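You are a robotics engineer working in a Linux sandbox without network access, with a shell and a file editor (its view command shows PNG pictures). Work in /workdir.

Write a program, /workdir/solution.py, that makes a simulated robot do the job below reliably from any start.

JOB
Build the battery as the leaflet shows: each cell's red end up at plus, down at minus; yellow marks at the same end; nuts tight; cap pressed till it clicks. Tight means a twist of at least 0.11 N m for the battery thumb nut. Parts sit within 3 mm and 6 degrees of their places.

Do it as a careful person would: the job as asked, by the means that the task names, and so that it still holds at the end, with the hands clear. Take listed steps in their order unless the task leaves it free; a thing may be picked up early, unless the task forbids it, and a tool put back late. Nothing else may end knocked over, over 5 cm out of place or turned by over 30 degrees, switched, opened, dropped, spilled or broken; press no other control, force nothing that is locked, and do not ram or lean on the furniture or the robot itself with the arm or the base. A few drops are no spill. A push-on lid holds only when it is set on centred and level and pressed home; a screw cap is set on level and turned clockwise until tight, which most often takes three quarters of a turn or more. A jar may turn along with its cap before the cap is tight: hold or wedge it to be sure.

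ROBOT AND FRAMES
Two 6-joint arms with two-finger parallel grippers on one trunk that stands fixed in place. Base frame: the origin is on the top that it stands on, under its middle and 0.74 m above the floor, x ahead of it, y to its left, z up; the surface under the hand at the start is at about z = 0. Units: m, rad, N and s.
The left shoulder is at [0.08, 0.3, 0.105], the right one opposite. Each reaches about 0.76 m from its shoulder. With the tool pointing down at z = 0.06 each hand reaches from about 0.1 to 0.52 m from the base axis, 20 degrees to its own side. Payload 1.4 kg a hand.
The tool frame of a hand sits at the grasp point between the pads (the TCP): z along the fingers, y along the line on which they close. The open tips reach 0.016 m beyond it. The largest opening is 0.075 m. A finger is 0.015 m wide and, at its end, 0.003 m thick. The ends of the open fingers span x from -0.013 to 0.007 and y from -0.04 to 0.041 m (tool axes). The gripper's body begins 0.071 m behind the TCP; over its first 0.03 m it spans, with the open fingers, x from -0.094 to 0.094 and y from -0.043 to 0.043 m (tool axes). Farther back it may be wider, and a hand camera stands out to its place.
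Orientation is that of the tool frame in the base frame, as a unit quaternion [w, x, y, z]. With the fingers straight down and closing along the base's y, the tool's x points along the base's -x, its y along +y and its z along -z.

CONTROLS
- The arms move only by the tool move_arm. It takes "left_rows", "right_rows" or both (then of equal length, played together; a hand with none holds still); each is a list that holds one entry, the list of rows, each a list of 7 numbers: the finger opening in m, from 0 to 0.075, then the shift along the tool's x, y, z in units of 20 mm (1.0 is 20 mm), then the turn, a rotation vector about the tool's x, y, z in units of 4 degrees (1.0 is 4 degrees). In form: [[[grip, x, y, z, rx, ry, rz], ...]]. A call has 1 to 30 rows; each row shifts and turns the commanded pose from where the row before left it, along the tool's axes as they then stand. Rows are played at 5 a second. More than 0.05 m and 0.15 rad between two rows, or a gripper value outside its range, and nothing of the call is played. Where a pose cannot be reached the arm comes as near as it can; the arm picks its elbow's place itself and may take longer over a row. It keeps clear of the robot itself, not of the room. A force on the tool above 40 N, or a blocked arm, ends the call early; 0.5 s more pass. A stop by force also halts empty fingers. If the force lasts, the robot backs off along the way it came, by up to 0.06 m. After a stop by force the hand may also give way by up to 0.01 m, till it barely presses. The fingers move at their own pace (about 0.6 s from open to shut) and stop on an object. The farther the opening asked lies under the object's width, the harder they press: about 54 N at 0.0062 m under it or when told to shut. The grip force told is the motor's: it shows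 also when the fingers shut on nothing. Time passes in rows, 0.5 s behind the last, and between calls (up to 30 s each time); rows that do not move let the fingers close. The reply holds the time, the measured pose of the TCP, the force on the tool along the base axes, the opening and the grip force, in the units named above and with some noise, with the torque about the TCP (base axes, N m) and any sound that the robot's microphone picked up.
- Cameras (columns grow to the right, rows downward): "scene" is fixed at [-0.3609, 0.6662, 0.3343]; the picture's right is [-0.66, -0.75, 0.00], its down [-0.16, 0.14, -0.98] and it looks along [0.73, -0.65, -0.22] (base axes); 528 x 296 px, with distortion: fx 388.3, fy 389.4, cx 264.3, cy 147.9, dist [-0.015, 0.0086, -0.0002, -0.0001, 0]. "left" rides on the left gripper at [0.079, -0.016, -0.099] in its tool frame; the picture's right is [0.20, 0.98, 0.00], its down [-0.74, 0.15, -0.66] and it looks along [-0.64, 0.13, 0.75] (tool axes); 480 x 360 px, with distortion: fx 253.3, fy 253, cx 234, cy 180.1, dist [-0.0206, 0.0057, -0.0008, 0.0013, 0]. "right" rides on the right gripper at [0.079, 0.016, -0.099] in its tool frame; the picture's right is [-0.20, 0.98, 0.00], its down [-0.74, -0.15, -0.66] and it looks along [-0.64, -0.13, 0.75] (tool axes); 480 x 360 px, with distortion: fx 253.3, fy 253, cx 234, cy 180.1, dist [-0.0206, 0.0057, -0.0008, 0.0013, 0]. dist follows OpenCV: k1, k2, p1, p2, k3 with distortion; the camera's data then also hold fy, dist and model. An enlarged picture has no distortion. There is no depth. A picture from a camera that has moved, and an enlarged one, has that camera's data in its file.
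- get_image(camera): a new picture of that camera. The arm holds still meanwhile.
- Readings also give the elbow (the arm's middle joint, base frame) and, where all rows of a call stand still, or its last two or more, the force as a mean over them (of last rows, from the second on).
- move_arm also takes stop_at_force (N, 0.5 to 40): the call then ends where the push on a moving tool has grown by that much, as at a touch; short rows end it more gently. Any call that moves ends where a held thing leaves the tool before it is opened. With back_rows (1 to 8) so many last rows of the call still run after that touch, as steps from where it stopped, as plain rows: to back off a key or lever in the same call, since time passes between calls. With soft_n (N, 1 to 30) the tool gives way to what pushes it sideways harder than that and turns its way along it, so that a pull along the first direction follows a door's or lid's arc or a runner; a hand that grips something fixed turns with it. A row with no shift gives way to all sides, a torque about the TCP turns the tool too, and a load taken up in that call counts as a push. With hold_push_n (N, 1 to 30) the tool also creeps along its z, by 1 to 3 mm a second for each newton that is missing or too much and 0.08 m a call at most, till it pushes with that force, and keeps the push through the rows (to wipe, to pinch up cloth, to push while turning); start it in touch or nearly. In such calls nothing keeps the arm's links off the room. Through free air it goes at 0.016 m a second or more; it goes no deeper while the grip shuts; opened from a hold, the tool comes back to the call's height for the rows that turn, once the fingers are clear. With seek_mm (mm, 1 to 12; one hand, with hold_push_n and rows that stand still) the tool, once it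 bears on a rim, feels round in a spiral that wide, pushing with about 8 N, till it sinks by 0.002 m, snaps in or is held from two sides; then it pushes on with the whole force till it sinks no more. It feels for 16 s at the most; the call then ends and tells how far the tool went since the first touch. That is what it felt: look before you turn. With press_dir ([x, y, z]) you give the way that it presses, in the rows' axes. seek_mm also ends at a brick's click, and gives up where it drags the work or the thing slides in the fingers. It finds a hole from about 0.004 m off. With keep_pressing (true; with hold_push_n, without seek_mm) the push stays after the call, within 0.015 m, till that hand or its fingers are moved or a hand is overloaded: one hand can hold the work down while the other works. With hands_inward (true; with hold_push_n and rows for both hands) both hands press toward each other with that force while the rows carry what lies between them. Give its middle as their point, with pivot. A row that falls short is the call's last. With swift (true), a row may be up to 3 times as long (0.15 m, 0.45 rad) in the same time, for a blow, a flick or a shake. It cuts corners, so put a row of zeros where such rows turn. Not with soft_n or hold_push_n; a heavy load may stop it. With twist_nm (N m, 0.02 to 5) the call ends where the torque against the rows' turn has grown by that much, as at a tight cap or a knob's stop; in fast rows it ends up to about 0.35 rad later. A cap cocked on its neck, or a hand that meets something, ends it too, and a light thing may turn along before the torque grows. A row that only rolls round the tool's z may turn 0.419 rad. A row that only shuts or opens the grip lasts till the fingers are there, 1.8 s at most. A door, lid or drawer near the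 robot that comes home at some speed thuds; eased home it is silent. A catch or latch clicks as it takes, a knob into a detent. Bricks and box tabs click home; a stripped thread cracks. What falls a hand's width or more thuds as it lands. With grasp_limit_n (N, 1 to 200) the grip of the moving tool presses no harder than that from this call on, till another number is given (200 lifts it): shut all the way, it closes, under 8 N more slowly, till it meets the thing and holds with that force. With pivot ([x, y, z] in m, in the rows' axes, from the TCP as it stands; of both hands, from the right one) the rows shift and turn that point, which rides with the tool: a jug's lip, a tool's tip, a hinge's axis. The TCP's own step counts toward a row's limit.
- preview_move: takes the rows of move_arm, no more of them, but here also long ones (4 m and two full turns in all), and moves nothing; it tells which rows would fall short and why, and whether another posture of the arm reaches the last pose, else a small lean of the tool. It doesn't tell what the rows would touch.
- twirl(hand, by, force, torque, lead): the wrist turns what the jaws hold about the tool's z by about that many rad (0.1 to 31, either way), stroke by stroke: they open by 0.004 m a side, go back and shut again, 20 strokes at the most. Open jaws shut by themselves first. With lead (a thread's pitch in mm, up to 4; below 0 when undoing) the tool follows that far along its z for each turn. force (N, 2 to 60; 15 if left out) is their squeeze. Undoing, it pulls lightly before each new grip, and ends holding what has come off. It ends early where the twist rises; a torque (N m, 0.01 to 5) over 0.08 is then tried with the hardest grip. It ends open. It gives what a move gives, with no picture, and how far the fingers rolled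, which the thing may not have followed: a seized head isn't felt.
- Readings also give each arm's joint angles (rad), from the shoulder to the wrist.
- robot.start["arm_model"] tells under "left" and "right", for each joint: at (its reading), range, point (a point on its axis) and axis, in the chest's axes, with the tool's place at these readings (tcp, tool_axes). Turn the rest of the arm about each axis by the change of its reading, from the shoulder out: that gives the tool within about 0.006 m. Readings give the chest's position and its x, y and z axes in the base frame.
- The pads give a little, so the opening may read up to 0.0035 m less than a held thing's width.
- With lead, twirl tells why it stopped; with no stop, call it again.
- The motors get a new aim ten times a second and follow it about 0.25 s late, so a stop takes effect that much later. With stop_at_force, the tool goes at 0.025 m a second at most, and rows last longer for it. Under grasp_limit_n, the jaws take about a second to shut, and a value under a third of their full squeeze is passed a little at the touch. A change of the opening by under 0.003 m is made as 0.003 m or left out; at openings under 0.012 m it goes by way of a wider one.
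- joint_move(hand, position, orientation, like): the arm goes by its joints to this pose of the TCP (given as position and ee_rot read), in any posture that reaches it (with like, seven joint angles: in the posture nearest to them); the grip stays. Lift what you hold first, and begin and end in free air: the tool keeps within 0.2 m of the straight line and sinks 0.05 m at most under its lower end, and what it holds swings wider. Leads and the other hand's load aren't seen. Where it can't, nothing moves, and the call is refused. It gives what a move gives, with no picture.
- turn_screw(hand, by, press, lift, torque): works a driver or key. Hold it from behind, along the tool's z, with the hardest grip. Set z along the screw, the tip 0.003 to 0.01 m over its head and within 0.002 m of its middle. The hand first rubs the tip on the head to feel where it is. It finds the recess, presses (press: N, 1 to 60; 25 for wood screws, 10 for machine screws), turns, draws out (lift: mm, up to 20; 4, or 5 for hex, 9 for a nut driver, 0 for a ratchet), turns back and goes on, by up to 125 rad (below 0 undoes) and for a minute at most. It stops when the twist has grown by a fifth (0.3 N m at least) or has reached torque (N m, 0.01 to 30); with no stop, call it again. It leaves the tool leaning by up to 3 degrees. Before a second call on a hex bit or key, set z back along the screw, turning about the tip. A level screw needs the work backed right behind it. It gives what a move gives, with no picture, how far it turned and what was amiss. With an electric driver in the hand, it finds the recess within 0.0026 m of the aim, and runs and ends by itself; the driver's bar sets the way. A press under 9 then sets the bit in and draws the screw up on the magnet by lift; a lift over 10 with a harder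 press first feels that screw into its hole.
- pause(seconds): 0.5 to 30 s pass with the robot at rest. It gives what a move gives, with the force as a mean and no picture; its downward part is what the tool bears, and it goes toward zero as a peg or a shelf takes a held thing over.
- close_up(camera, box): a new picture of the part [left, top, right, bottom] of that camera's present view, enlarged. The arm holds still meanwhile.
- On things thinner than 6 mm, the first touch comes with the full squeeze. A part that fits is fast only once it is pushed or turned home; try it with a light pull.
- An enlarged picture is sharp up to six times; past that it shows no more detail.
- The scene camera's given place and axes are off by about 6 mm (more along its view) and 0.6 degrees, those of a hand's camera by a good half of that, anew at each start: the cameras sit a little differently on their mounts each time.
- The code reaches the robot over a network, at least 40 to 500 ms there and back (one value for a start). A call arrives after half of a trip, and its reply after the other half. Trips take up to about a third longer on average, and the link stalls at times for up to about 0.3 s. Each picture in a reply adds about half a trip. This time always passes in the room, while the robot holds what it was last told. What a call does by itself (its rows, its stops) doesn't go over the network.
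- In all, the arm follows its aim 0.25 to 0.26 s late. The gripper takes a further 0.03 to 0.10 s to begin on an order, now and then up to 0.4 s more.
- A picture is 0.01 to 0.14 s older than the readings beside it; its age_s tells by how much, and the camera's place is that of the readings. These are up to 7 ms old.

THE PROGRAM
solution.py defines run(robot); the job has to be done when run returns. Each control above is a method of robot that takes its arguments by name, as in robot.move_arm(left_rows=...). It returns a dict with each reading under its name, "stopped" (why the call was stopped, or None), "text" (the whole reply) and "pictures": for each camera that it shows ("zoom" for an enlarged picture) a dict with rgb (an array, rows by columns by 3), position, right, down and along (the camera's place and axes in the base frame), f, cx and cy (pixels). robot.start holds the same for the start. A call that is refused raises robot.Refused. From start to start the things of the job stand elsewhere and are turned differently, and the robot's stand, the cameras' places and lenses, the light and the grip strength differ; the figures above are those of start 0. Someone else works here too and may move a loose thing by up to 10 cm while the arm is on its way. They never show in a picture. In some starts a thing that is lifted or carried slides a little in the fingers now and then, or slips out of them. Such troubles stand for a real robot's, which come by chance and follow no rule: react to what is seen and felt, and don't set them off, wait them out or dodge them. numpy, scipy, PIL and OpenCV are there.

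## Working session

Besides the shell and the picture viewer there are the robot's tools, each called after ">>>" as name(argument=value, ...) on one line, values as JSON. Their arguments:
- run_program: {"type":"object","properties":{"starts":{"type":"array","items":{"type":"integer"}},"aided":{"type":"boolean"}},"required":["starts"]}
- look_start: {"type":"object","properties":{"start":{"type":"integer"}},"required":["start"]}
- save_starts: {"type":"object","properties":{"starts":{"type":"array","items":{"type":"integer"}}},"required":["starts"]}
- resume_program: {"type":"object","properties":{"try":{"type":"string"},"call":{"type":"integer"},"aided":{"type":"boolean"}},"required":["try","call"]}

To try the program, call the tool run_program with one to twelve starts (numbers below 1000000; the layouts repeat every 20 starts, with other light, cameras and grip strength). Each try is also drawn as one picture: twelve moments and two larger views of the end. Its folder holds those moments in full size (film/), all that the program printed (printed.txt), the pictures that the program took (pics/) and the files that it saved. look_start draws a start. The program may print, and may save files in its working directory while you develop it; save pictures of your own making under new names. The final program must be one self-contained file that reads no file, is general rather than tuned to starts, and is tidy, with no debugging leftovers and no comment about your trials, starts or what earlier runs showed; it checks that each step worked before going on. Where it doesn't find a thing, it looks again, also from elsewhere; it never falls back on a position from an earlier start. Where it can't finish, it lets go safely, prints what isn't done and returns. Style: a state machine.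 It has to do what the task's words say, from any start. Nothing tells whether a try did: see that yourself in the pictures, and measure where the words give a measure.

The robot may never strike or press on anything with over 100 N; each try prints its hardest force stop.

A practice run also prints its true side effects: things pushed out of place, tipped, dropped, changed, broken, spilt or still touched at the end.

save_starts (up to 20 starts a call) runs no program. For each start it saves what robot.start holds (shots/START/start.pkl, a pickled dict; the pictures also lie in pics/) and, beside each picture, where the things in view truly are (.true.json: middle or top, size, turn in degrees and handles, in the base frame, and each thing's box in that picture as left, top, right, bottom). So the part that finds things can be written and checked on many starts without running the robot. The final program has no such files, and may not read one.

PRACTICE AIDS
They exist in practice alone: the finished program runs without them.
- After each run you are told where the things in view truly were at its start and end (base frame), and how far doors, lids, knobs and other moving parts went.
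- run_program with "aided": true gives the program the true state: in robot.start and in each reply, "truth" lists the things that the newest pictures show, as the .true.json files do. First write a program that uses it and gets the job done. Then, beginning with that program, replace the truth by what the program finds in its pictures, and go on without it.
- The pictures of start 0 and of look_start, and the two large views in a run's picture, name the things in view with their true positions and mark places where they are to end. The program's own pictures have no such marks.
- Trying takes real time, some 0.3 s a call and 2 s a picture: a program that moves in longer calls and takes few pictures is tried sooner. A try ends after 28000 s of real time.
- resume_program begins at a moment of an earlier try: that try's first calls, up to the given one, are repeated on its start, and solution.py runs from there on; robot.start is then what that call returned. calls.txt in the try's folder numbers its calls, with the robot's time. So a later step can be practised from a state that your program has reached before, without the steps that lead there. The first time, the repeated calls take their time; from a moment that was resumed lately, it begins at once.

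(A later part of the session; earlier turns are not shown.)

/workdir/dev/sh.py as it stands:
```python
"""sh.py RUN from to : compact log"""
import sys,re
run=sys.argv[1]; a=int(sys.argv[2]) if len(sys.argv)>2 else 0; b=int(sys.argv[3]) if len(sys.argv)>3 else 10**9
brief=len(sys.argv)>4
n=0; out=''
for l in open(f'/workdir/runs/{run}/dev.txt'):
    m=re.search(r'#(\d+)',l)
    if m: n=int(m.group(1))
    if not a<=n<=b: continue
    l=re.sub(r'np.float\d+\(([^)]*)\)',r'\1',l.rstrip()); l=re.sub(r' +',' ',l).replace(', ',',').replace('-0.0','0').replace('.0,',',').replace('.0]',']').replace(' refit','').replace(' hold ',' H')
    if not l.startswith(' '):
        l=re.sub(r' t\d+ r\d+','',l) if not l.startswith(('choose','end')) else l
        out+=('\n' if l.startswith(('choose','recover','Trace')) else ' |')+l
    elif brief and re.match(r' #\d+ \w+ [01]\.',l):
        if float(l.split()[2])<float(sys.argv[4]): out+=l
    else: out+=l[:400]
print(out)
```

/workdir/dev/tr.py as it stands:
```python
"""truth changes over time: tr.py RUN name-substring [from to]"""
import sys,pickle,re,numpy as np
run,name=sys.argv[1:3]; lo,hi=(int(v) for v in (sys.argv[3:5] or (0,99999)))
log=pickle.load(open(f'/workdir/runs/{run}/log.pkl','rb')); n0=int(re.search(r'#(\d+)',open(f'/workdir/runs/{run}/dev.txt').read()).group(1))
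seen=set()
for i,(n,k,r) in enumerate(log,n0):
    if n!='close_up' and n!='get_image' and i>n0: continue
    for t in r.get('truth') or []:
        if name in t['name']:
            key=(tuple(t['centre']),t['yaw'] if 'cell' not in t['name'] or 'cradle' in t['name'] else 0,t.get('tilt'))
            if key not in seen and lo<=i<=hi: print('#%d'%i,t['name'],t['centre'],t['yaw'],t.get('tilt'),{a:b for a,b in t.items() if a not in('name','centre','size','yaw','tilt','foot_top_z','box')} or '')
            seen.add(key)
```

```bash
cd /workdir && cat dev/vw.py; sed -n 1,400p src/s2_shapes.py | sed -n '150,281p'; python3 dev/sh.py 023_start0 805 845 | fold -w 400 | head; ls runs/023_start0
```

```text
"""vw.py RUN call... : pictures with the fitted edges"""
import sys; sys.path.insert(0,'/workdir/dev')
from off import *
import re
run=sys.argv[1]; path='/workdir/runs/'+run
log=pickle.load(open(path+'/log.pkl','rb')); n0=int(re.search(r'#(\d+)',open(path+'/dev.txt').read()).group(1)); V=pickle.load(open(path+'/views.pkl','rb'))
ims=[]
for c in map(int,sys.argv[2:]):
    n,k,r=log[c-n0]; p=r['pictures']['zoom']; im=np.ascontiguousarray(p['rgb'][...,::-1])
    vs=[v for v in V if v[0]==c]
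    if vs:
        v=View.__new__(View); v.tool,v.pose=vs[-1][2:4]; v.eye=v.pose[:3,3]; v.hand=hand_hulls(vs[-1][4]); v.focal,v.centre=p['f'],np.array([p['cx'],p['cy']]); v.size=np.array([480,360])
        for w in vs:
            ts=[Thing(KINDS[a],b) for a,b,m in w[5] if m]; os_=[Thing(KINDS[a],b) for a,b,m in w[5] if not m]
            for u in v.project(v.edges(ts,os_)[0])[0]: cv2.circle(im,tuple(np.round(u).astype(int)),0 if len(ts)>1 else 1,(0,255,255) if w[1]=='cradle' else (255,0,255),-1)
    cv2.putText(im,str(c),(3,14),0,.5,(255,255,255),1); ims.append(im)
tile(ims,min(3,len(ims)) if len(ims)!=4 else 2)
            self.patches.append((int(colour), own[:, :3], own[:, 3:6], weight))
        self.hull = np.vstack([points for solid in self.bulk for points in (
            solid.skin(max(pitch * 1.5, 7 * MM))[0], *(solid.rim[::3] + up * solid.half[2] * EZ for up in (1, -1)))])
        self.rests = [self.resting(frame(turn=np.array(turn) * DEG)) for turn in ((0, 0, 0), *lies)]

    def alike(self, pose, like):
        """The pose turned, as the thing's symmetry allows, to be nearest to another one."""
        angle = heading(inverse(pose) @ like)
        if self.symmetry:
            angle = round(angle * self.symmetry / (2 * math.pi)) * 2 * math.pi / self.symmetry
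        return pose @ spin(angle)

    def resting(self, turn):
        """The turned thing with its middle over the origin and its lowest point at z = 0."""
        middle = apply(turn, self.middle)
        return shifted(turn, (-middle[0], -middle[1], -apply(turn, self.hull)[:, 2].min()))


ROD_X, ROD_TOP, CRADLE_TOP = 52, 96, 32
POCKETS = [(0, 12.5), (0, -12.5), (-25, 12.5), (-25, -12.5), (25, 12.5), (25, -12.5)]


def is_plus(pocket):
    """The red rings, as the leaflet has them with the yellow end towards +x."""
    return (pocket[0] == 0) == (pocket[1] > 0)


CRADLE = Kind('cradle', [
    Solid('slate', (81.8, 58), 5, (3, CRADLE_TOP), fillet=0.6), Solid('slate', (124, 58), 8, (0, 3), fillet=0.3),
    disc('yellow', 14, (3, 19.6), (ROD_X, 0), fillet=0.4), disc('slate', 14, (3, 19.6), (-ROD_X, 0)),
    *[disc('rod', 4, (19.6, 84.4), (x, 0)) for x in (ROD_X, -ROD_X)],
    *[disc('white', 4.05, (84.4, 95), (x, 0)) for x in (ROD_X, -ROD_X)],
    *[disc('white', 2.4, (95, ROD_TOP), (x, 0), edges=False) for x in (ROD_X, -ROD_X)],
    *[disc('red' if is_plus(at) else 'white', 25.2, layer(CRADLE_TOP), at) for at in POCKETS],
    *[disc('dark', 21.6, layer(CRADLE_TOP, 2), at, edges=False) for at in POCKETS]],
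    anchors=[('red', (0, 12.5, CRADLE_TOP), 120), ('yellow', (ROD_X, 0, 14), 250)])
CELL = Kind('cell', [
    disc('green', 21.3, (0, 58), fillet=0.45), disc('red', 21.22, (58, 70), fillet=0.75),
    disc('steel', 8, layer(70), edges=False), disc('steel', 17.6, layer(-0.02), edges=False)],
    anchors=[('red', (0, 0, 66), 400)], symmetry=0,
    lies=[(0, 90, 0), (180, 0, 0)])
HOLDER = Kind('top holder', [
    Solid('grey', (124, 58), 8.2, (0, 14), fillet=0.6),
    *[disc('yellow', 10, layer(14), (47, y)) for y in (17, -17)],
    *[disc('dark', 4.6, layer(14), (x, 0)) for x in (ROD_X, -ROD_X)],
    *[Solid('shade', (39.4, 12.4), 0, layer(14), (-12.5, y)) for y in (12.5, -12.5)],
    Solid('shade', (17.4, 43.4), 0, layer(14), (22, 0))],
    anchors=[('yellow', (47, 17, 14), 78)])
BAR = Kind('link bar', [
    Solid('orange', (26, 11), 1, (2, 10), fillet=1), Solid('copper', (37.6, 10.8), 0.5, (0, 2.4), fillet=0.4)],
    anchors=[('orange', (0, 0, 6), 380)], symmetry=2, lies=[(90, 0, 0), (180, 0, 0)])
BLOCK = Kind('terminal block', [
    Solid('yellow', (8.1, 15.5), 1.5, (9.5, 22), fillet=0.85), Solid('board', (15.5, 41.7), 0.6, (0, 9.5), fillet=0.6),
    *[disc('steel', 5.4, layer(9.5), (0, y), edges=False) for y in (15, -15)]],
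    anchors=[('yellow', (0, 0, 17), 200)], symmetry=2, lies=[(0, 90, 0)])
COVER = Kind('cover', [
    Solid('blue', (124, 58), 8.2, (0, 10), fillet=0.8), Solid('dark', (10.4, 18.4), 0, layer(10), (22, 0)),
    *[disc('navy', 4.7, layer(10), (x, 0)) for x in (ROD_X, -ROD_X)]],
    anchors=[('blue', (0, 0, 8), 7000)])
NUT = Kind('thumb nut', [
    disc('mirror', 17, (0, 12), edges=False), disc('steel', 17.4, layer(12)), disc('dark', 3.8, layer(12, 2))],
    anchors=[('steel', (0, 0, 11), 230), ('dark', (0, 0, 12), 11)], symmetry=0, lies=[(0, 90, 0)])
CAP = Kind('dust cap', [Solid('red', (14, 22), 2, (0, 13), fillet=1)],
           anchors=[('red', (0, 0, 6.5), 380)], symmetry=2, lies=[(0, 90, 0), (90, 0, 0)])
KIT_TRAY = Kind('kit tray', [
    Solid('beige', (260, 220), 10, (0, 4)),
    *[Solid('beige', (244, 3.5), 0, (4, 10), (0, y)) for y in (108.2, -108.2)],
    *[Solid('beige', (3.5, 204), 0, (4, 10), (x, 0)) for x in (128.2, -128.2)],
    *[disc('beige', 6, (4, 10), (x, y), edges=False) for x in (125, -125) for y in (105, -105)]],
    anchors=[], symmetry=2)
CELL_TRAY = Kind('cell tray', [Solid('beige', (190, 150), 10, (0, 10)),
                               Solid('beige', (150, 100), 10, (10, 20), edges=False)], anchors=[], symmetry=2)
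LEAFLET = Kind('leaflet', [Solid('paper', (325, 420), 0, (-150, 0), (162.5, 0))], anchors=[])
WALL = Kind('wall', [Solid('paper', (300, 3000), 0, (0, 1500), (150, 0))], anchors=[])
LEAFLET_SLOPE, LEAFLET_DEPTH = 54.5 * DEG, 0.193
TRAY_FLOOR = 4 * MM


class Thing:
    def __init__(self, kind, pose):
        self.kind, self.pose = kind, pose

    @property
    def middle(self):
        return apply(self.pose, self.kind.middle)

    def distance(self, points):
        local = apply(inverse(self.pose), points)
        return np.min([solid.distance(local) for solid in self.kind.bulk], axis=0)

    def overlaps(self, other):
        core = (self.kind.hull + self.kind.middle) / 2
        return other.distance(apply(self.pose, core)).min() < 0


# A finger by height: the tool's z, its back and front edge in x, and its thickness.
FINGER = np.array([(16, -6, 7, 3), (7, -13, 7, 4.6), (-13, -32, 7, 7), (-33, -55, 7, 13),
                   (-55, -100, 7, 21)]) * MM
TIP_Z = FINGER[0, 0]
FULL_GAP = 0.075


def hand_hulls(gap):
    """The fingers and the gripper's body, as they hide things from the hand's camera."""
    hulls = []
    for hand in (1, -1):
        levels = [[(x, hand * (gap / 2 + y), z) for x in (back, front) for y in (0, thickness)]
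                  for z, back, front, thickness in FINGER]
        hulls += [Hull(np.vstack(levels[i:j]), 0.7 * MM) for i, j in ((0, 3), (2, 5))]
    body = [(x, y, z) for x in (-0.105, 0.008) for y in (-0.065, 0.065) for z in (-0.054, -0.095)]
    return hulls + [Hull(np.array(body), 2 * MM)]


def hand_spheres(gap):
    """Spheres (x, y, z, radius) that fill the hand and its camera."""
    spheres = []
    for z in np.r_[14.5:0:-3.5, -2:-20:-5, -24:-55:-9] * MM:
        back, front, thickness = (np.interp(-z, -FINGER[:, 0], FINGER[:, k]) for k in (1, 2, 3))
        radius = thickness / 2
        for x in np.linspace(back + radius, front - radius, 2 + int((front - back) / (1.5 * thickness))):
            spheres += [(x, hand * (gap / 2 + radius), z, radius) for hand in (1, -1)]
    spheres += [(x, y, z, 0.011) for x in np.linspace(-0.096, -0.002, 7)
                for y in np.linspace(-0.038, 0.038, 6) for z in (-0.066, -0.088)]
    spheres += [(x, y, -0.111, 0.02) for x, y in ((0.082, 0.014), (0.082, -0.014), (0.045, 0), (0.01, 0))]
    return np.array(spheres)


# The room that the robot keeps free round its hand when it nears itself, as spheres.
HAND_BULK = np.array([(-0.002, 0, -0.005, 0.025), (-0.025, 0, -0.065, 0.088), (-0.075, 0, -0.075, 0.04),
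                      (0.08, 0, -0.11, 0.035), (0.025, 0, -0.115, 0.03)])


 #805 Hbar 1.00 n37 [-0.4,0.9,-0.3] [-0.4,0.5,0.8] #806 cradle 0.81 n305 [-0.1,0.2,-0.3] [-0.6,-0.1,0.1] #812 Hbar 0.97 n37 [-0.4,1,-0.2] [0,0.8,0.7] #813 cradle 0.75 n283 [-0.4,0.7,-0.2] [-0.6,-0.1,-0.1] wide wiggle wiggle sink left 2.6 F 3.1 !! Setback: the link bar 2 did not go in.
recover #818 |carry #820 plan link bar l2(29,13) |insert #821 #823 Hbar 0.97 n37 [-0.4,1,-0.2] [-0.5,0.7,0.6] #824 cradle 0.82 n305 [0.4,1.1,-0.3] [-0.5,-0.1,0.1] #830 Hbar 0.97 n37 [-0.3,1,-0.2] [-0.2,0.3,0.8] #831 cradle 0.81 n286 [-0.5,-0.6,-0.2] [-0.5,-0.2,-0.1] wiggle wiggle sink left 1.9 F 3.5 |release #837 |check #841 #842 cradle 0.73 n368 [-0.5,0.9,-0.2] [-0.3,-0.4,0.1] wide #843 bar 0.89 
n47 [-0.1,0.1,-0.4] [4.1,3.6,0]
choose_part #843 t1049 r392 terminal block |take #843 plan terminal block r15(32,-18) r15(23,6) l0(23,6) l1(32,10)
calls.txt
ck
dev.txt
film
film.png
log.pkl
pics
printed.txt
solution.py
views.pkl
```

```bash
cd /workdir && python3 dev/vw.py 023_start0 661 670 671 831 842 843
```

```text
(no output)
```

View /workdir/tmp/a.png

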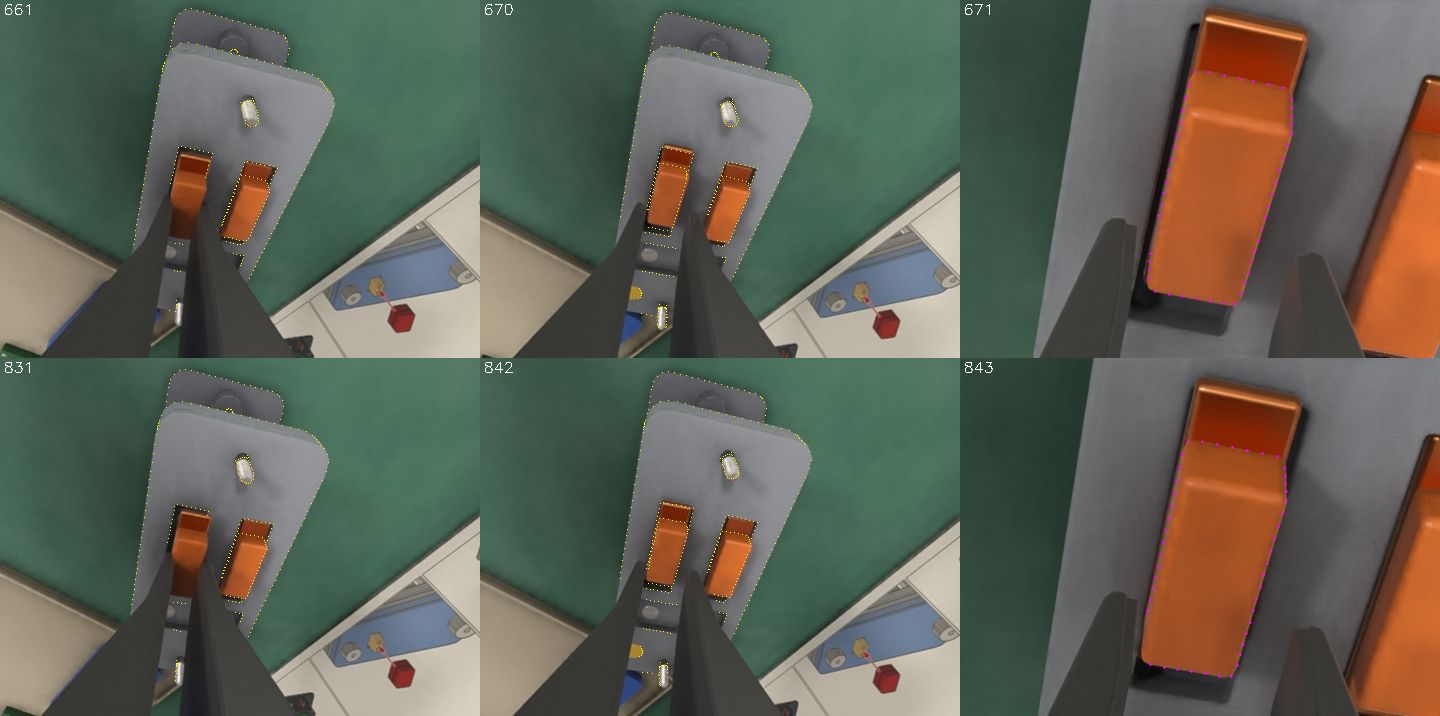

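```bash
cd /workdir && python3 dev/bias.py 023_start0 022_start0 022_start3; cat src/s3_vision*
```

```text
023_start0 link bar 16 mean [-2.3, -0.6, -2.2, -2.4, -0.2] sd [0.7, 0.5, 1.1, 1.0, 0.2]
023_start0 terminal block 2 mean [0.4, 0.1, 0.4, 0.1, -0.3] sd [0.0, 0.0, 0.2, 0.2, 0.1]
023_start0 cover 8 mean [-1.0, -1.7, 0.7, -0.2, -1.0] sd [0.3, 0.2, 0.3, 0.3, 0.1]
023_start0 thumb nut 2 mean [0.4, 0.5, 0.7, -0.5, -1.1] sd [0.1, 0.1, 0.1, 0.1, 0.1]
022_start0 cell 14 mean [-0.6, 0.1, -0.2, -0.2, 0.0] sd [0.9, 0.8, 0.7, 0.7, 0.2]
022_start0 top holder 1 mean [-0.6, -1.3, 1.3, 0.2, -1.1] sd [0.0, 0.0, 0.0, 0.0, 0.0]
022_start0 link bar 10 mean [-1.4, -0.2, -0.9, -0.9, -0.1] sd [0.7, 0.6, 0.6, 0.6, 0.2]
022_start0 terminal block 2 mean [-0.1, 0.2, -0.4, -0.9, -0.5] sd [0.2, 0.2, 0.3, 0.2, 0.0]
022_start0 cover 1 mean [-0.8, -0.6, 0.2, 0.3, 0.1] sd [0.0, 0.0, 0.0, 0.0, 0.0]
022_start0 thumb nut 2 mean [-2.3, 0.8, -1.1, 0.2, 1.3] sd [0.2, 0.1, 0.2, 0.2, 0.0]
022_start3 cell 12 mean [0.1, 0.1, -0.2, -0.2, -0.0] sd [0.6, 0.3, 0.7, 0.7, 0.3]
022_start3 top holder 2 mean [0.5, -1.3, 1.4, 0.3, -1.1] sd [0.6, 0.1, 0.1, 0.1, 0.2]
022_start3 link bar 2 mean [-2.3, 0.1, -1.7, -1.9, -0.2] sd [0.2, 0.1, 0.3, 0.5, 0.2]
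# ---------------------------------------------------------------------------------------------
# Pictures: colours, what hides what, and fitting shapes to edges

def camera_pose(picture):
    return frame_of_axes(picture['right'], picture['down'], picture['along'], picture['position'])


def colour_features(rgb):
    """Two measures of hue that shade leaves alone, and the brightness."""
    logs = np.log(np.asarray(rgb, np.float32) + 8)
    return np.stack([logs[..., 0] - logs[..., 1], logs[..., 1] - logs[..., 2], logs.mean(-1)], -1)


PALETTE = colour_features(list(COLOURS.values()))
TABLE, BEIGE = COLOUR_INDEX['table'], COLOUR_INDEX['beige']


def likeness(features, colour):
    """How well colour features suit colours of the palette, from 0 to 1."""
    model = PALETTE[colour]
    strength, hue = length(model[..., :2]), unit(model[..., :2] + 1e-4)
    off = features - model
    along = (off[..., :2] * hue).sum(-1) / (0.08 + 0.33 * strength)
    across = (off[..., 0] * hue[..., 1] - off[..., 1] * hue[..., 0]) / (0.07 + 0.09 * strength)
    bright = off[..., 2] / (0.5 + 0.3 * strength)
    return np.exp(-(along ** 2 + across ** 2 + bright ** 2) / 2)


def cast(eye, points, bodies):
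    """Follows rays from the eye through points.

    Bodies are (pose, solids) pairs.  Gives for each ray the share of the way to its point at
    which it first hits, the colour there, and the number of the body and of its solid.
    """
    rays = points - eye
    first = np.full(len(rays), np.inf)
    colour, owner = np.full(len(rays), TABLE), np.full((len(rays), 2), -1)
    for number, (pose, solids) in enumerate(bodies):
        origin, local = apply(inverse(pose), eye), rays @ pose[:3, :3]
        centres = np.array([solid.centre for solid in solids]) - origin
        misses = (centres ** 2).sum(1) - (unit(local) @ centres.T) ** 2
        for index, solid in enumerate(solids):
            near = np.flatnonzero(misses[:, index] < solid.reach ** 2)
            if len(near):
                slopes = local[near] @ solid.normals.T + 1e-12
                shares = (solid.offsets - solid.normals @ origin) / slopes
                enter = np.where(slopes < 0, shares, -np.inf).max(1)
                leave = np.where(slopes > 0, shares, np.inf).min(1)
                hit = (0 < enter) & (enter < leave) & (enter < first[near])
                near = near[hit]
                first[near], colour[near], owner[near] = enter[hit], solid.colour, (number, index)
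    return first, colour, owner


class View:
    """A hand camera's picture, with the state of its arm."""

    def __init__(self, arm, picture):
        self.arm, self.joints, self.slack = arm, arm.joints, arm.slack
        self.read_pose = camera_pose(picture) @ inverse(arm.mount)
        self.hand = hand_hulls(arm.gap)
        self.focal, self.centre = picture['f'], np.array([picture['cx'], picture['cy']])
        self.size = np.array(picture['rgb'].shape[1::-1])
        self.rgb = cv2.GaussianBlur(picture['rgb'].astype(np.float32), (0, 0), 0.7)
        self.features = colour_features(self.rgb)
        self.features -= self.colour_cast()
        self.maps = {}
        self.settle()
        self.free = self.mask([(self.tool, self.hand)])

    def colour_cast(self):
        """The camera's error of colour and brightness, judged by the table's green."""
        sample, tint = self.features[::4, ::4].reshape(-1, 3), self.arm.tint
        for _ in range(3):
            table = sample[likeness(sample - tint, TABLE) > 0.3]
            if len(table) < 0.15 * len(sample):
                return self.arm.tint
            tint = np.median(table, axis=0) - PALETTE[TABLE]
        self.arm.tint = (self.arm.tint + tint) / 2
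        return tint

    def settle(self):
        """Takes the camera's pose from the arm's calibration as it now stands."""
        self.tool = self.arm.error(self.joints, self.slack) @ self.read_pose
        self.pose = self.tool @ self.arm.camera
        self.eye = self.pose[:3, 3]

    def project(self, points):
        """Pixels and depths of points."""
        local = (points - self.eye) @ self.pose[:3, :3]
        depth = np.maximum(local[..., 2], 1e-3)
        return self.focal * local[..., :2] / depth[..., None] + self.centre, depth

    def ray(self, pixel):
        return self.pose[:3, :3] @ np.r_[(pixel - self.centre) / self.focal, 1]

    def within(self, pixels, margin=0):
        return np.all((pixels >= margin) & (pixels <= self.size - 1 - margin), axis=-1)

    def mask(self, bodies):
        """Picture that is 0 where the bodies show and 1 elsewhere."""
        columns, rows = np.meshgrid(*(np.arange(1.5, size, 4) for size in self.size))
        local = np.c_[(np.c_[columns.ravel(), rows.ravel()] - self.centre) / self.focal, np.ones(rows.size)]
        clear = cast(self.eye, apply(self.pose, local), bodies)[2][:, 0] < 0
        clear = cv2.erode(clear.reshape(rows.shape).astype(np.uint8), None)
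        return cv2.resize(clear, tuple(self.size), interpolation=cv2.INTER_NEAREST)

    def look_up(self, image, points):
        """An image's values where points show, and which of the points are in free view."""
        pixels = self.project(points)[0]
        column, row = np.moveaxis(np.clip(pixels + 0.5, 0, self.size - 1).astype(int), -1, 0)
        return image[row, column], self.within(pixels) & (self.free[row, column] > 0)

    def colour_map(self, colour, grown=0):
        """Where a colour shows rather than the table or a tray, with its patches grown by some pixels."""
        if (colour, grown) not in self.maps:
            if grown:
                image = cv2.dilate(self.colour_map(colour), None, iterations=grown)
            else:
                image = likeness(self.features, colour)
                if colour not in (TABLE, BEIGE, COLOUR_INDEX['mirror'], COLOUR_INDEX['rod']):
                    image *= np.minimum(image / (self.colour_map(TABLE) + self.colour_map(BEIGE) + 1e-3), 1)
            self.maps[colour, grown] = image
        return self.maps[colour, grown]

    def shows_table(self):
        return self.colour_map(TABLE) > 0.3

    def shows_tray(self):
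        return self.colour_map(BEIGE) > 0.4

    def shows_print(self):
        """Where fine dark detail lies on a pale ground."""
        bright = np.ascontiguousarray(self.features[..., 2])
        detail = cv2.morphologyEx(bright, cv2.MORPH_BLACKHAT, np.ones((5, 5))) > 0.12
        pale = (length(self.features[..., :2]) < 0.2) & (bright > 4.75)
        detail, pale = (cv2.blur(image.astype(np.float32), (31, 31)) for image in (detail, pale))
        return (detail > 0.04) & (pale > 0.45)

    def blobs(self, colour):
        """Middles and areas of the patches of a colour, in pixels."""
        patches = ((self.colour_map(colour) > 0.25) & (self.free > 0)).astype(np.uint8)
        _, _, stats, middles = cv2.connectedComponentsWithStats(patches)
        return [(middle, area) for middle, area in zip(middles[1:], stats[1:, 4]) if area >= 8]

    def bodies(self, things):
        return [(thing.pose, thing.kind.solids) for thing in things] + [(self.tool, self.hand)]

    def colour_score(self, kind, poses, leeway=0.3 * MM):
        """How well the colours in the picture suit a thing at each of several poses."""
        grown = min(int(leeway * self.focal / self.project(poses[0, :3, 3])[1] + 0.5), 10)
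        total, weights = np.zeros(len(poses)), np.zeros(len(poses))
        for colour, points, normals, weight in kind.patches:
            places = apply(poses, points)
            facing = np.maximum((normals @ np.swapaxes(poses[:, :3, :3], 1, 2) * unit(self.eye - places)).sum(2), 0)
            values, seen = self.look_up(self.colour_map(colour, grown), places)
            weight = weight * (facing.mean(1) + 1e-9) ** -0.7
            total += weight * (facing * np.where(seen, np.minimum(2.5 * values, 1), 0.35)).mean(1)
            weights += weight * facing.mean(1)
        return total / weights

    def edges(self, things, others):
        """Where the things' edges should show: points, ways across them, colours inside and outside."""
        rows = []
        for number, thing in enumerate(things):
            eye = apply(inverse(thing.pose), self.eye)
            for index, solid in enumerate(thing.kind.solids):
                if solid.edges:
                    points, across = solid.contour(eye)
                    rows.append(np.c_[apply(thing.pose, points), across @ thing.pose[:3, :3].T,
                                      np.tile((number, index, 0.35 * MM + 0.6 * solid.fillet), (len(points), 1))])
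        rows = np.vstack(rows)
        rows = rows[self.within(self.project(rows[:, :3])[0], 4)]
        points, across, owner, offset = rows[:, :3], rows[:, 3:6], rows[:, 6:8], rows[:, 8:]
        share, colour, hit = cast(self.eye, np.r_[points - offset * across, points + offset * across],
                                  self.bodies(things + others))
        count = len(points)
        inner, outer = colour[:count], colour[count:]
        overhung = (hit[count:, 0] != owner[:, 0]) & (share[count:] < 0.98)
        keep = np.all(hit[:count] == owner, axis=1) & (inner != outer) & ~overhung
        return points[keep], across[keep], inner[keep], outer[keep]

    def find_edges(self, pixels, normals, inner, outer, windows):
        """Distance along each normal to the edge that suits best, and how good that edge is."""
        reach = int(windows.max()) + 4
        stations = np.arange(-reach, reach + 1)
        grid = (pixels[:, None] + normals[:, None] * stations[:, None]).astype(np.float32)
        rgb, features = (cv2.remap(image, grid, None, cv2.INTER_LINEAR, borderMode=cv2.BORDER_REPLICATE)
                         for image in (self.rgb, self.features))
        slope = length(rgb[:, 2:] - rgb[:, :-2])
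        before, here, after = slope[:, 1:-3], slope[:, 2:-2], slope[:, 3:-1]
        inside, outside = features[:, 1:-5], features[:, 5:-1]
        contrast = np.minimum(length((inside - outside) * (1, 1, 0.7)) / 0.35, 1)
        own, other = (likeness(inside, colour[:, None]) ** 0.3 for colour in (inner, outer))
        beyond_own, beyond_other = (likeness(outside, colour[:, None]) ** 0.3 for colour in (inner, outer))
        quality = contrast * np.clip(0.5 + own - other + beyond_other - beyond_own, 0.05, 1) * np.minimum(0.2 + own, 1)
        quality *= (here >= before) & (here > after) & (here > 4)
        offsets = stations[3:-3] + (before - after) / (2 * np.minimum(before - 2 * here + after, -1e-3))
        best = np.argmax(quality * np.exp(-(stations[3:-3] / windows[:, None]) ** 2), axis=1)
        picked = np.arange(len(best)), best
        return np.clip(offsets[picked], -reach, reach), quality[picked]


class Fit:
    """Moves a rigid group of things till its edges lie on those in the pictures.

    The group may shift along and turn about the axes of the pivot, by about the given spreads.
    """

    def __init__(self, things, views, others, pivot, spreads, windows=(4, 2.5, 1.5, 1, 0.6)):
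        self.things, self.pivot = things, pivot
        self.moved = [Thing(thing.kind, thing.pose) for thing in things]
        self.step = np.zeros(7)
        self.support = self.count = 0
        self.covariance = np.diag(spreads ** 2)
        prior = np.diag(np.r_[spreads, 0.1 * MM] ** -2.0)
        for window in windows:
            rows = np.vstack([self.measure(view, others, window * MM) for view in views])
            self.count = len(rows)
            if self.count < 8:
                self.support = 0
                return
            jacobian, (gaps, quality, noise, width) = rows[:, :7], rows[:, 7:].T
            delta = np.zeros(7)
            for scale in (0.6 * width, 0.3 * width, 0.2 * width):
                residual = gaps - jacobian @ delta
                weights = quality / (1 + (residual / np.maximum(scale, noise)) ** 2) / noise ** 2
                information = (jacobian.T * weights) @ jacobian * min(1, 60 / self.count)
                pull = (jacobian.T * weights) @ gaps * min(1, 60 / self.count)
                delta = np.linalg.solve(information + prior, pull - prior @ self.step)
            self.step += delta
            self.support = np.mean((np.abs(gaps - jacobian @ delta) < 3 * noise) & (quality > 0.25))
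            for moved, thing in zip(self.moved, things):
                moved.pose = self.motion @ thing.pose
            self.covariance = np.linalg.inv(information + prior)[:6, :6]

    @property
    def motion(self):
        return nudged(self.pivot, self.step) @ inverse(self.pivot)

    @property
    def pose(self):
        return self.moved[0].pose

    def measure(self, view, others, window):
        """One row for each edge point: its Jacobian, gap, quality, noise and window, all in metres."""
        points, across, inner, outer = view.edges(self.moved, others)
        if not len(points):
            return np.zeros((0, 11))
        pixels, depth = view.project(points)
        sight = unit(points - view.eye)
        along = view.project(points + 1e-4 * np.cross(sight, across))[0] - pixels
        normals = unit(np.c_[along[:, 1], -along[:, 0]])
        gain = ((view.project(points + 1e-4 * across)[0] - pixels) * normals).sum(1) / 1e-4
        normals *= np.sign(gain)[:, None]
        out = unit(across - sight * (across * sight).sum(1)[:, None])
        pixel = np.abs((across * out).sum(1) / gain)
        windows = np.clip(window / pixel, 2, 40)
        offsets, quality = view.find_edges(pixels, normals, inner, outer, windows)
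        out = out @ self.pivot[:3, :3]
        lever = apply(inverse(self.pivot), points) - self.step[:3]
        return np.c_[out, np.cross(lever, out), np.ones(len(out)), offsets * pixel - self.step[6], quality,
                     np.hypot(0.4 * pixel, 0.12 * MM), windows * pixel]

    def accept(self):
        for thing, moved in zip(self.things, self.moved):
            thing.pose = moved.pose


def on_level(eye, ray, level=0.0):
    return eye + ray * (level - eye[2]) / ray[2]


def guesses(view, kind, landing):
    """Likely poses of things of a kind, from the patches of their telling colours."""
    for colour, anchor, area in kind.anchors:
        for middle, pixels in view.blobs(colour):
            ray = view.ray(middle)
            if ray[2] > -0.25:
                continue
            for rest in kind.rests:
                round_about = kind.symmetry == 0 and abs(rest[2, 2]) > 0.9
                poses = spin(np.arange(0, 360, 360 if round_about else 10) * DEG) @ rest
                anchors = apply(poses, anchor)
                place = landing(view.eye - anchors[0, 2] * EZ, ray) + anchors[0, 2] * EZ
                if not 0.15 < pixels * (view.project(place)[1] / view.focal) ** 2 / area < 3.5:
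                    continue
                poses[:, :3, 3] += place - anchors
                shift = math.sqrt(area) / 6 + 1 * MM
                scores = view.colour_score(kind, poses, min(shift, 2 * MM))
                if scores.max() > 0.35:
                    yield climb(view, kind, poses[np.argsort(-scores)[:4]], shift)


def climb(view, kind, poses, shift):
    """Improves resting poses by trying others round them; gives the best score and its pose."""
    steps = np.random.default_rng(1).normal(size=(40, 3)) * (np.arange(40) > 0)[:, None]
    for scale in (1, 0.6, 0.3):
        moves = frame(steps * (shift, shift, 0) * scale, steps * (0, 0, 5 * DEG) * scale)
        pivots = frame(apply(poses, kind.middle))[:, None]
        poses = (pivots @ moves @ inverse(pivots) @ poses[:, None]).reshape(-1, 4, 4)
        scores = view.colour_score(kind, poses, scale ** 2 * 1.5 * MM)
        poses = poses[np.argsort(-scores)[:2]]
    return scores.max(), poses[0]


def detect(view, kind, others, landing, doubt):
    """Things of a kind in a picture, the surest first."""
    found = []
    for score, pose in sorted(guesses(view, kind, landing), key=lambda guess: -guess[0]):
        if score < 0.5:
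            break
        thing = Thing(kind, pose)
        spreads = spread((6, 6, 0.5), (0.7, 0.7, 8)) + doubt * np.array([0, 0, 0.15, 0.7, 0.7, 0])
        fit = Fit([thing], [view], others, frame(thing.middle), spreads)
        fit.accept()
        colours = view.colour_score(kind, thing.pose[None])[0]
        if fit.support > 0.55 and colours > 0.55 and fit.count > 25:
            found.append((fit.support * colours * (1 if lean(pose) < 0.5 else 0.9), thing))
    things = []
    for merit, thing in sorted(found, key=lambda pair: -pair[0]):
        thing.merit = merit
        if not any(thing.overlaps(other) for other in things):
            things.append(thing)
    return things
```

```bash
cd /workdir && sed -n '1,150p' src/s2_shapes.py
```

```text
# ---------------------------------------------------------------------------------------------
# Shapes of the things and of the hand

COLOURS = {
    'table': (74, 113, 96), 'beige': (140, 133, 115), 'red': (198, 66, 60), 'green': (70, 118, 70),
    'orange': (208, 112, 56), 'copper': (128, 76, 42), 'yellow': (205, 165, 54), 'board': (54, 88, 60),
    'blue': (60, 100, 186), 'navy': (25, 45, 90), 'white': (230, 231, 232), 'paper': (200, 196, 184),
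    'steel': (165, 166, 165), 'mirror': (108, 108, 95), 'grey': (126, 131, 137), 'shade': (90, 94, 99),
    'slate': (82, 84, 88), 'rod': (76, 88, 80), 'finger': (56, 56, 56), 'dark': (38, 38, 39)}
COLOUR_INDEX = {name: index for index, name in enumerate(COLOURS)}


class Solid:
    """Upright prism over a rounded rectangle; a very thin one is a mark on a face."""

    def __init__(self, colour, size, radius, z, at=(0, 0), fillet=0.0, edges=True):
        self.colour = COLOUR_INDEX[colour]
        self.half = np.r_[size, z[1] - z[0]] * MM / 2
        self.centre = np.r_[at, (z[0] + z[1]) / 2] * MM
        self.radius, self.fillet, self.edges = radius * MM, fillet * MM, edges
        self.is_mark = z[1] - z[0] < 0.2
        self.faces = ((1,) if z[0] > 0 else (-1,)) if self.is_mark else (1, -1)
        self.reach = length(self.half)
        angles = np.linspace(0, 2 * math.pi, 32 if radius else 4, endpoint=False)
        normals = np.c_[np.cos(angles), np.sin(angles), 0 * angles]
        offsets = np.abs(normals[:, :2]) @ (self.half[:2] - self.radius) + self.radius
        self.normals = np.r_[normals, [EZ, -EZ]]
        self.offsets = np.r_[offsets, self.half[2], self.half[2]] + self.normals @ self.centre
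        self.rim, self.outward = self.outline(int(np.clip(1.2 * sum(size), 20, 120)))

    def outline(self, count):
        """Evenly spaced points round the prism at mid height, with their outward normals."""
        quarter = np.linspace(0, math.pi / 2, 13)
        angles = np.concatenate([quarter + k * math.pi / 2 for k in range(4)] + [[2 * math.pi]])
        signs = np.repeat([[1, 1], [-1, 1], [-1, -1], [1, -1], [1, 1]], [13, 13, 13, 13, 1], axis=0)
        path = signs * (self.half[:2] - self.radius) + self.radius * np.c_[np.cos(angles), np.sin(angles)]
        run = np.r_[0, np.cumsum(length(np.diff(path, axis=0)) + 1e-9)]
        stations = (np.arange(count) + 0.5) / count * run[-1]
        x, y, angle = (np.interp(stations, run, values) for values in (*path.T, angles))
        return np.c_[x, y, 0 * x] + self.centre, np.c_[np.cos(angle), np.sin(angle), 0 * x]

    def placed(self, pose):
        """A copy moved by a pose that keeps it upright or turns it over."""
        solid, shift = copy.copy(self), apply(pose, self.centre) - self.centre
        solid.centre, solid.rim = self.centre + shift, self.rim + shift
        solid.offsets = self.offsets + self.normals @ shift
        solid.faces = [up * round(pose[2, 2]) for up in self.faces]
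        return solid

    def distance(self, points):
        """Signed distance of points from the surface."""
        over = np.abs(points - self.centre) - self.half
        flat = over[..., :2] + self.radius
        side = length(np.maximum(flat, 0)) + np.minimum(flat.max(-1), 0) - self.radius
        return (np.hypot(np.maximum(side, 0), np.maximum(over[..., 2], 0))
                + np.minimum(np.maximum(side, over[..., 2]), 0))

    def skin(self, pitch):
        """Points on the faces, with their normals."""
        steps = [((np.arange(n) + 0.5) / n * 2 - 1) * half for half in self.half
                 for n in [max(1, round(2 * half / pitch))]]
        rim, outward = self.outline(max(8, int(4 * self.half[:2].sum() / pitch)))
        grid = np.array([(x, y, 0) for x in steps[0] for y in steps[1]]) + self.centre
        grid = grid[self.distance(grid) < 0]
        points = [grid + up * self.half[2] * EZ for up in self.faces]
        normals = [np.tile(up * EZ, (len(grid), 1)) for up in self.faces]
        if not self.is_mark:
            points += [rim + z * EZ for z in steps[2]]
            normals += [outward] * len(steps[2])
        return np.vstack(points), np.vstack(normals)

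    def contour(self, eye):
        """Points on the edges as seen from the eye, and directions leading out across them."""
        facing = (self.outward * (eye - self.rim)).sum(1)
        along = np.cross(EZ, self.outward)
        points, across = [], []
        for up in self.faces:
            cap_seen = up * (eye[2] - self.centre[2]) > self.half[2]
            loop = self.rim + up * self.half[2] * EZ
            corner = self.outward + up * EZ
            out = unit(np.cross(along, loop - eye))
            out *= np.sign((out * corner).sum(1))[:, None]
            keep = (facing > 0) != cap_seen
            if self.is_mark:
                keep = np.full(len(loop), cap_seen)
                out *= np.sign((out * self.outward).sum(1))[:, None]
            points.append((loop + self.fillet * (out - corner))[keep])
            across.append(out[keep])
        if not self.is_mark:
            count = int(np.clip(self.half[2] / MM, 2, 30))
            heights = ((np.arange(count) + 0.5) / count * 2 - 1) * (self.half[2] - self.fillet)
            bearing = math.atan2(*(eye - self.centre)[1::-1])
            for hand in (1, -1):
                out = EX
                for _ in range(3):
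                    out = np.array([math.cos(bearing + hand * math.pi / 2),
                                    math.sin(bearing + hand * math.pi / 2), 0])
                    pivot = self.centre + np.sign(out) * (self.half - self.radius) + self.radius * out
                    bearing = math.atan2(*(eye - pivot)[1::-1])
                points.append(pivot + np.outer(heights, EZ))
                across.append(np.tile(out, (count, 1)))
        return np.vstack(points), np.vstack(across)


class Hull:
    """Convex body that only hides what lies behind it."""

    def __init__(self, corners, margin):
        planes = ConvexHull(corners).equations
        self.normals, self.offsets = planes[:, :3], margin - planes[:, 3]
        self.centre = corners.mean(0)
        self.reach = length(corners - self.centre).max() + 2 * margin
        self.colour = COLOUR_INDEX['finger']


def disc(colour, diameter, z, at=(0, 0), **options):
    return Solid(colour, (diameter, diameter), diameter / 2, z, at, **options)


def layer(z, number=1):
    return z, z + 0.02 * number


class Kind:
    """A sort of thing: its solids, the coloured spots that give it away and how it can lie."""

    def __init__(self, name, solids, anchors, symmetry=1, lies=()):
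        self.name, self.solids, self.symmetry = name, solids, symmetry
        self.bulk = [solid for solid in solids if not solid.is_mark]
        self.low = np.min([solid.centre - solid.half for solid in self.bulk], axis=0)
        self.high = np.max([solid.centre + solid.half for solid in self.bulk], axis=0)
        self.middle = (self.low + self.high) / 2
        self.radius = length(self.high - self.middle)
        self.corners = np.stack(np.meshgrid(*np.c_[self.low, self.high]), -1).reshape(-1, 3)
        self.anchors = [(COLOUR_INDEX[colour], np.array(place) * MM, area * MM * MM)
                        for colour, place, area in anchors]
        pitch = length(self.high - self.low) / 28
        rows = []
        for solid in solids:
            step = solid.half[:2].min() / 6 if solid.is_mark else pitch
            points, normals = solid.skin(step)
            bare = np.all([other.distance(points + 1e-5 * normals) > 0 for other in solids], axis=0)
            rows.append(np.c_[points, normals, np.tile((solid.colour, step ** 2), (len(points), 1))][bare])
        rows = np.vstack(rows)
        self.patches = []
        for colour in np.unique(rows[:, 6]):
            own = rows[rows[:, 6] == colour]
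            weight = own[:, 7].sum() ** 0.3
            own = own[RANDOM.permutation(len(own))[:120]]
            self.patches.append((int(colour), own[:, :3], own[:, 3:6], weight))
```

```bash
cd /workdir; python3 dev/sh.py 023_start0 902 1010 | fold -w 400 | head -8; python3 dev/tr.py 023_start0 cover 902 1150 | head -40;  python3 dev/tr.py 023_start0 cradle 902 1300 | head
```

```text
 #902 block 1.00 n62 [0,0.1,0.2] [0,0.2,-0.8]
choose_part #902 t1125 r428 cover |take #902 plan cover r0(36,-8) r0(14,14) l0(14,14) l0(31,12) #906 cover 0.91 n204 [-0.9,-1.9,0] [-0.1,-0.3,0.6] #913 Hcover 0.88 n175 [0,-0.1,-0.3] [0,-0.4,0] |carry #913 plan cover r0(14,14) l0(14,14) l0(31,12) #916 Hcover 0.80 n177 [0,-0.1,-0.4] [0.1,-0.2,0.2] sink left -0.2 F 2.9 |take #929 plan cover l0(14,14) l0(31,12) #934 cover 0.81 n186 [-0.3,-1.2,0.4] [0
.1,0,0.5] #941 Hcover 0.80 n167 [0,-0.2,-0.4] [0.2,0.1,0.2] |carry #941 plan cover l0(31,12) |insert #942 #944 Hcover 0.90 n162 [-0.1,-0.2,-0.3] [-0.1,0.2,0] #945 cradle 0.69 n241 [1.4,0.9,-0.9] [-0.1,0.1,0] wide #951 Hcover 0.90 n162 [0,-0.1,-0.5] [-0.1,0.2,-0.1] wiggle wiggle sink left 15.9 F 1.4 !! Setback: the cover did not go in.
recover #957 |carry #959 plan cover l1(31,12) |insert #960 #962 Hcover 0.89 n162 [-0.1,-0.1,-0.4] [-0.2,0.3,0] #963 cradle 0.68 n226 [-0.1,-0.8,-0.9] [-0.2,0,-0.2] wide #970 Hcover 0.91 n162 [-0.1,-0.1,-0.4] [-0.1,0.3,-0.1] wiggle wiggle sink left 15.4 F 1.8 !! Setback: the cover did not go in.
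recover #977 |carry #979 plan cover l1(31,12) |insert #980 #982 Hcover 0.91 n162 [-0.1,-0.2,-0.3] [-0.1,0.6,0] #983 cradle 0.69 n235 [0,-0.1,-0.9] [-0.1,0,0] wide #991 Hcover 0.91 n161 [0,-0.1,-0.5] [-0.2,0.6,-0.1] wiggle wiggle sink left 2.6 F 2.5 !! Setback: the cover did not go in.
recover #1003 |carry #1005 plan cover l1(12,10) l0(12,10) l0(31,12) #1008 Hcover 0.80 n166 [0,-0.1,-0.6] [0.1,0.6,0.1] sink left 1.2 F 4.1
#913 battery cover [0.36, -0.084, 0.031] -89.0 1 
#916 battery cover [0.153, 0.135, 0.039] 2.0 1 
#934 battery cover [0.149, 0.135, 0.005] 3.0 0 
#941 battery cover [0.147, 0.137, 0.032] 3.0 0 
#944 battery cover [0.274, 0.095, 0.116] -63.0 1 
#951 battery cover [0.317, 0.12, 0.106] -63.0 1 
#962 battery cover [0.278, 0.098, 0.114] -64.0 0 
#970 battery cover [0.317, 0.119, 0.107] -64.0 1 
#982 battery cover [0.276, 0.097, 0.115] -63.0 1 
#991 battery cover [0.318, 0.118, 0.106] -63.0 0 
#1008 battery cover [0.131, 0.101, 0.033] -133.0 1 
#1021 battery cover [0.128, 0.099, 0.005] -134.0 0 
#1029 battery cover [0.128, 0.1, 0.032] -134.0 0 
#1032 battery cover [0.276, 0.099, 0.116] -63.0 1 
#1050 battery cover [0.278, 0.099, 0.115] -63.0 1 
#1058 battery cover [0.317, 0.119, 0.107] -64.0 0 
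#1074 battery cover [0.277, 0.099, 0.114] -64.0 1 
#1082 battery cover [0.317, 0.119, 0.106] -64.0 0 
#1093 battery cover [0.14, 0.109, 0.032] -32.0 1 
#1106 battery cover [0.14, 0.11, 0.005] -32.0 0 
#1114 battery cover [0.139, 0.113, 0.032] -32.0 0 
#1117 battery cover [0.274, 0.098, 0.116] -64.0 1 
#1125 battery cover [0.317, 0.12, 0.107] -64.0 0 
#1136 battery cover [0.276, 0.099, 0.112] -64.0 1 
#1143 battery cover [0.318, 0.119, 0.108] -64.0 0 
#1242 cell cradle [0.316, 0.116, 0.048] -65.0 0 
#1251 cell cradle [0.315, 0.115, 0.048] -67.0 0 
#1260 cell cradle [0.315, 0.114, 0.048] -67.0 0 
```

```bash
cd /workdir && python3 dev/vw.py 023_start0 944 945 951 963 970 991
```

```text
(no output)
```

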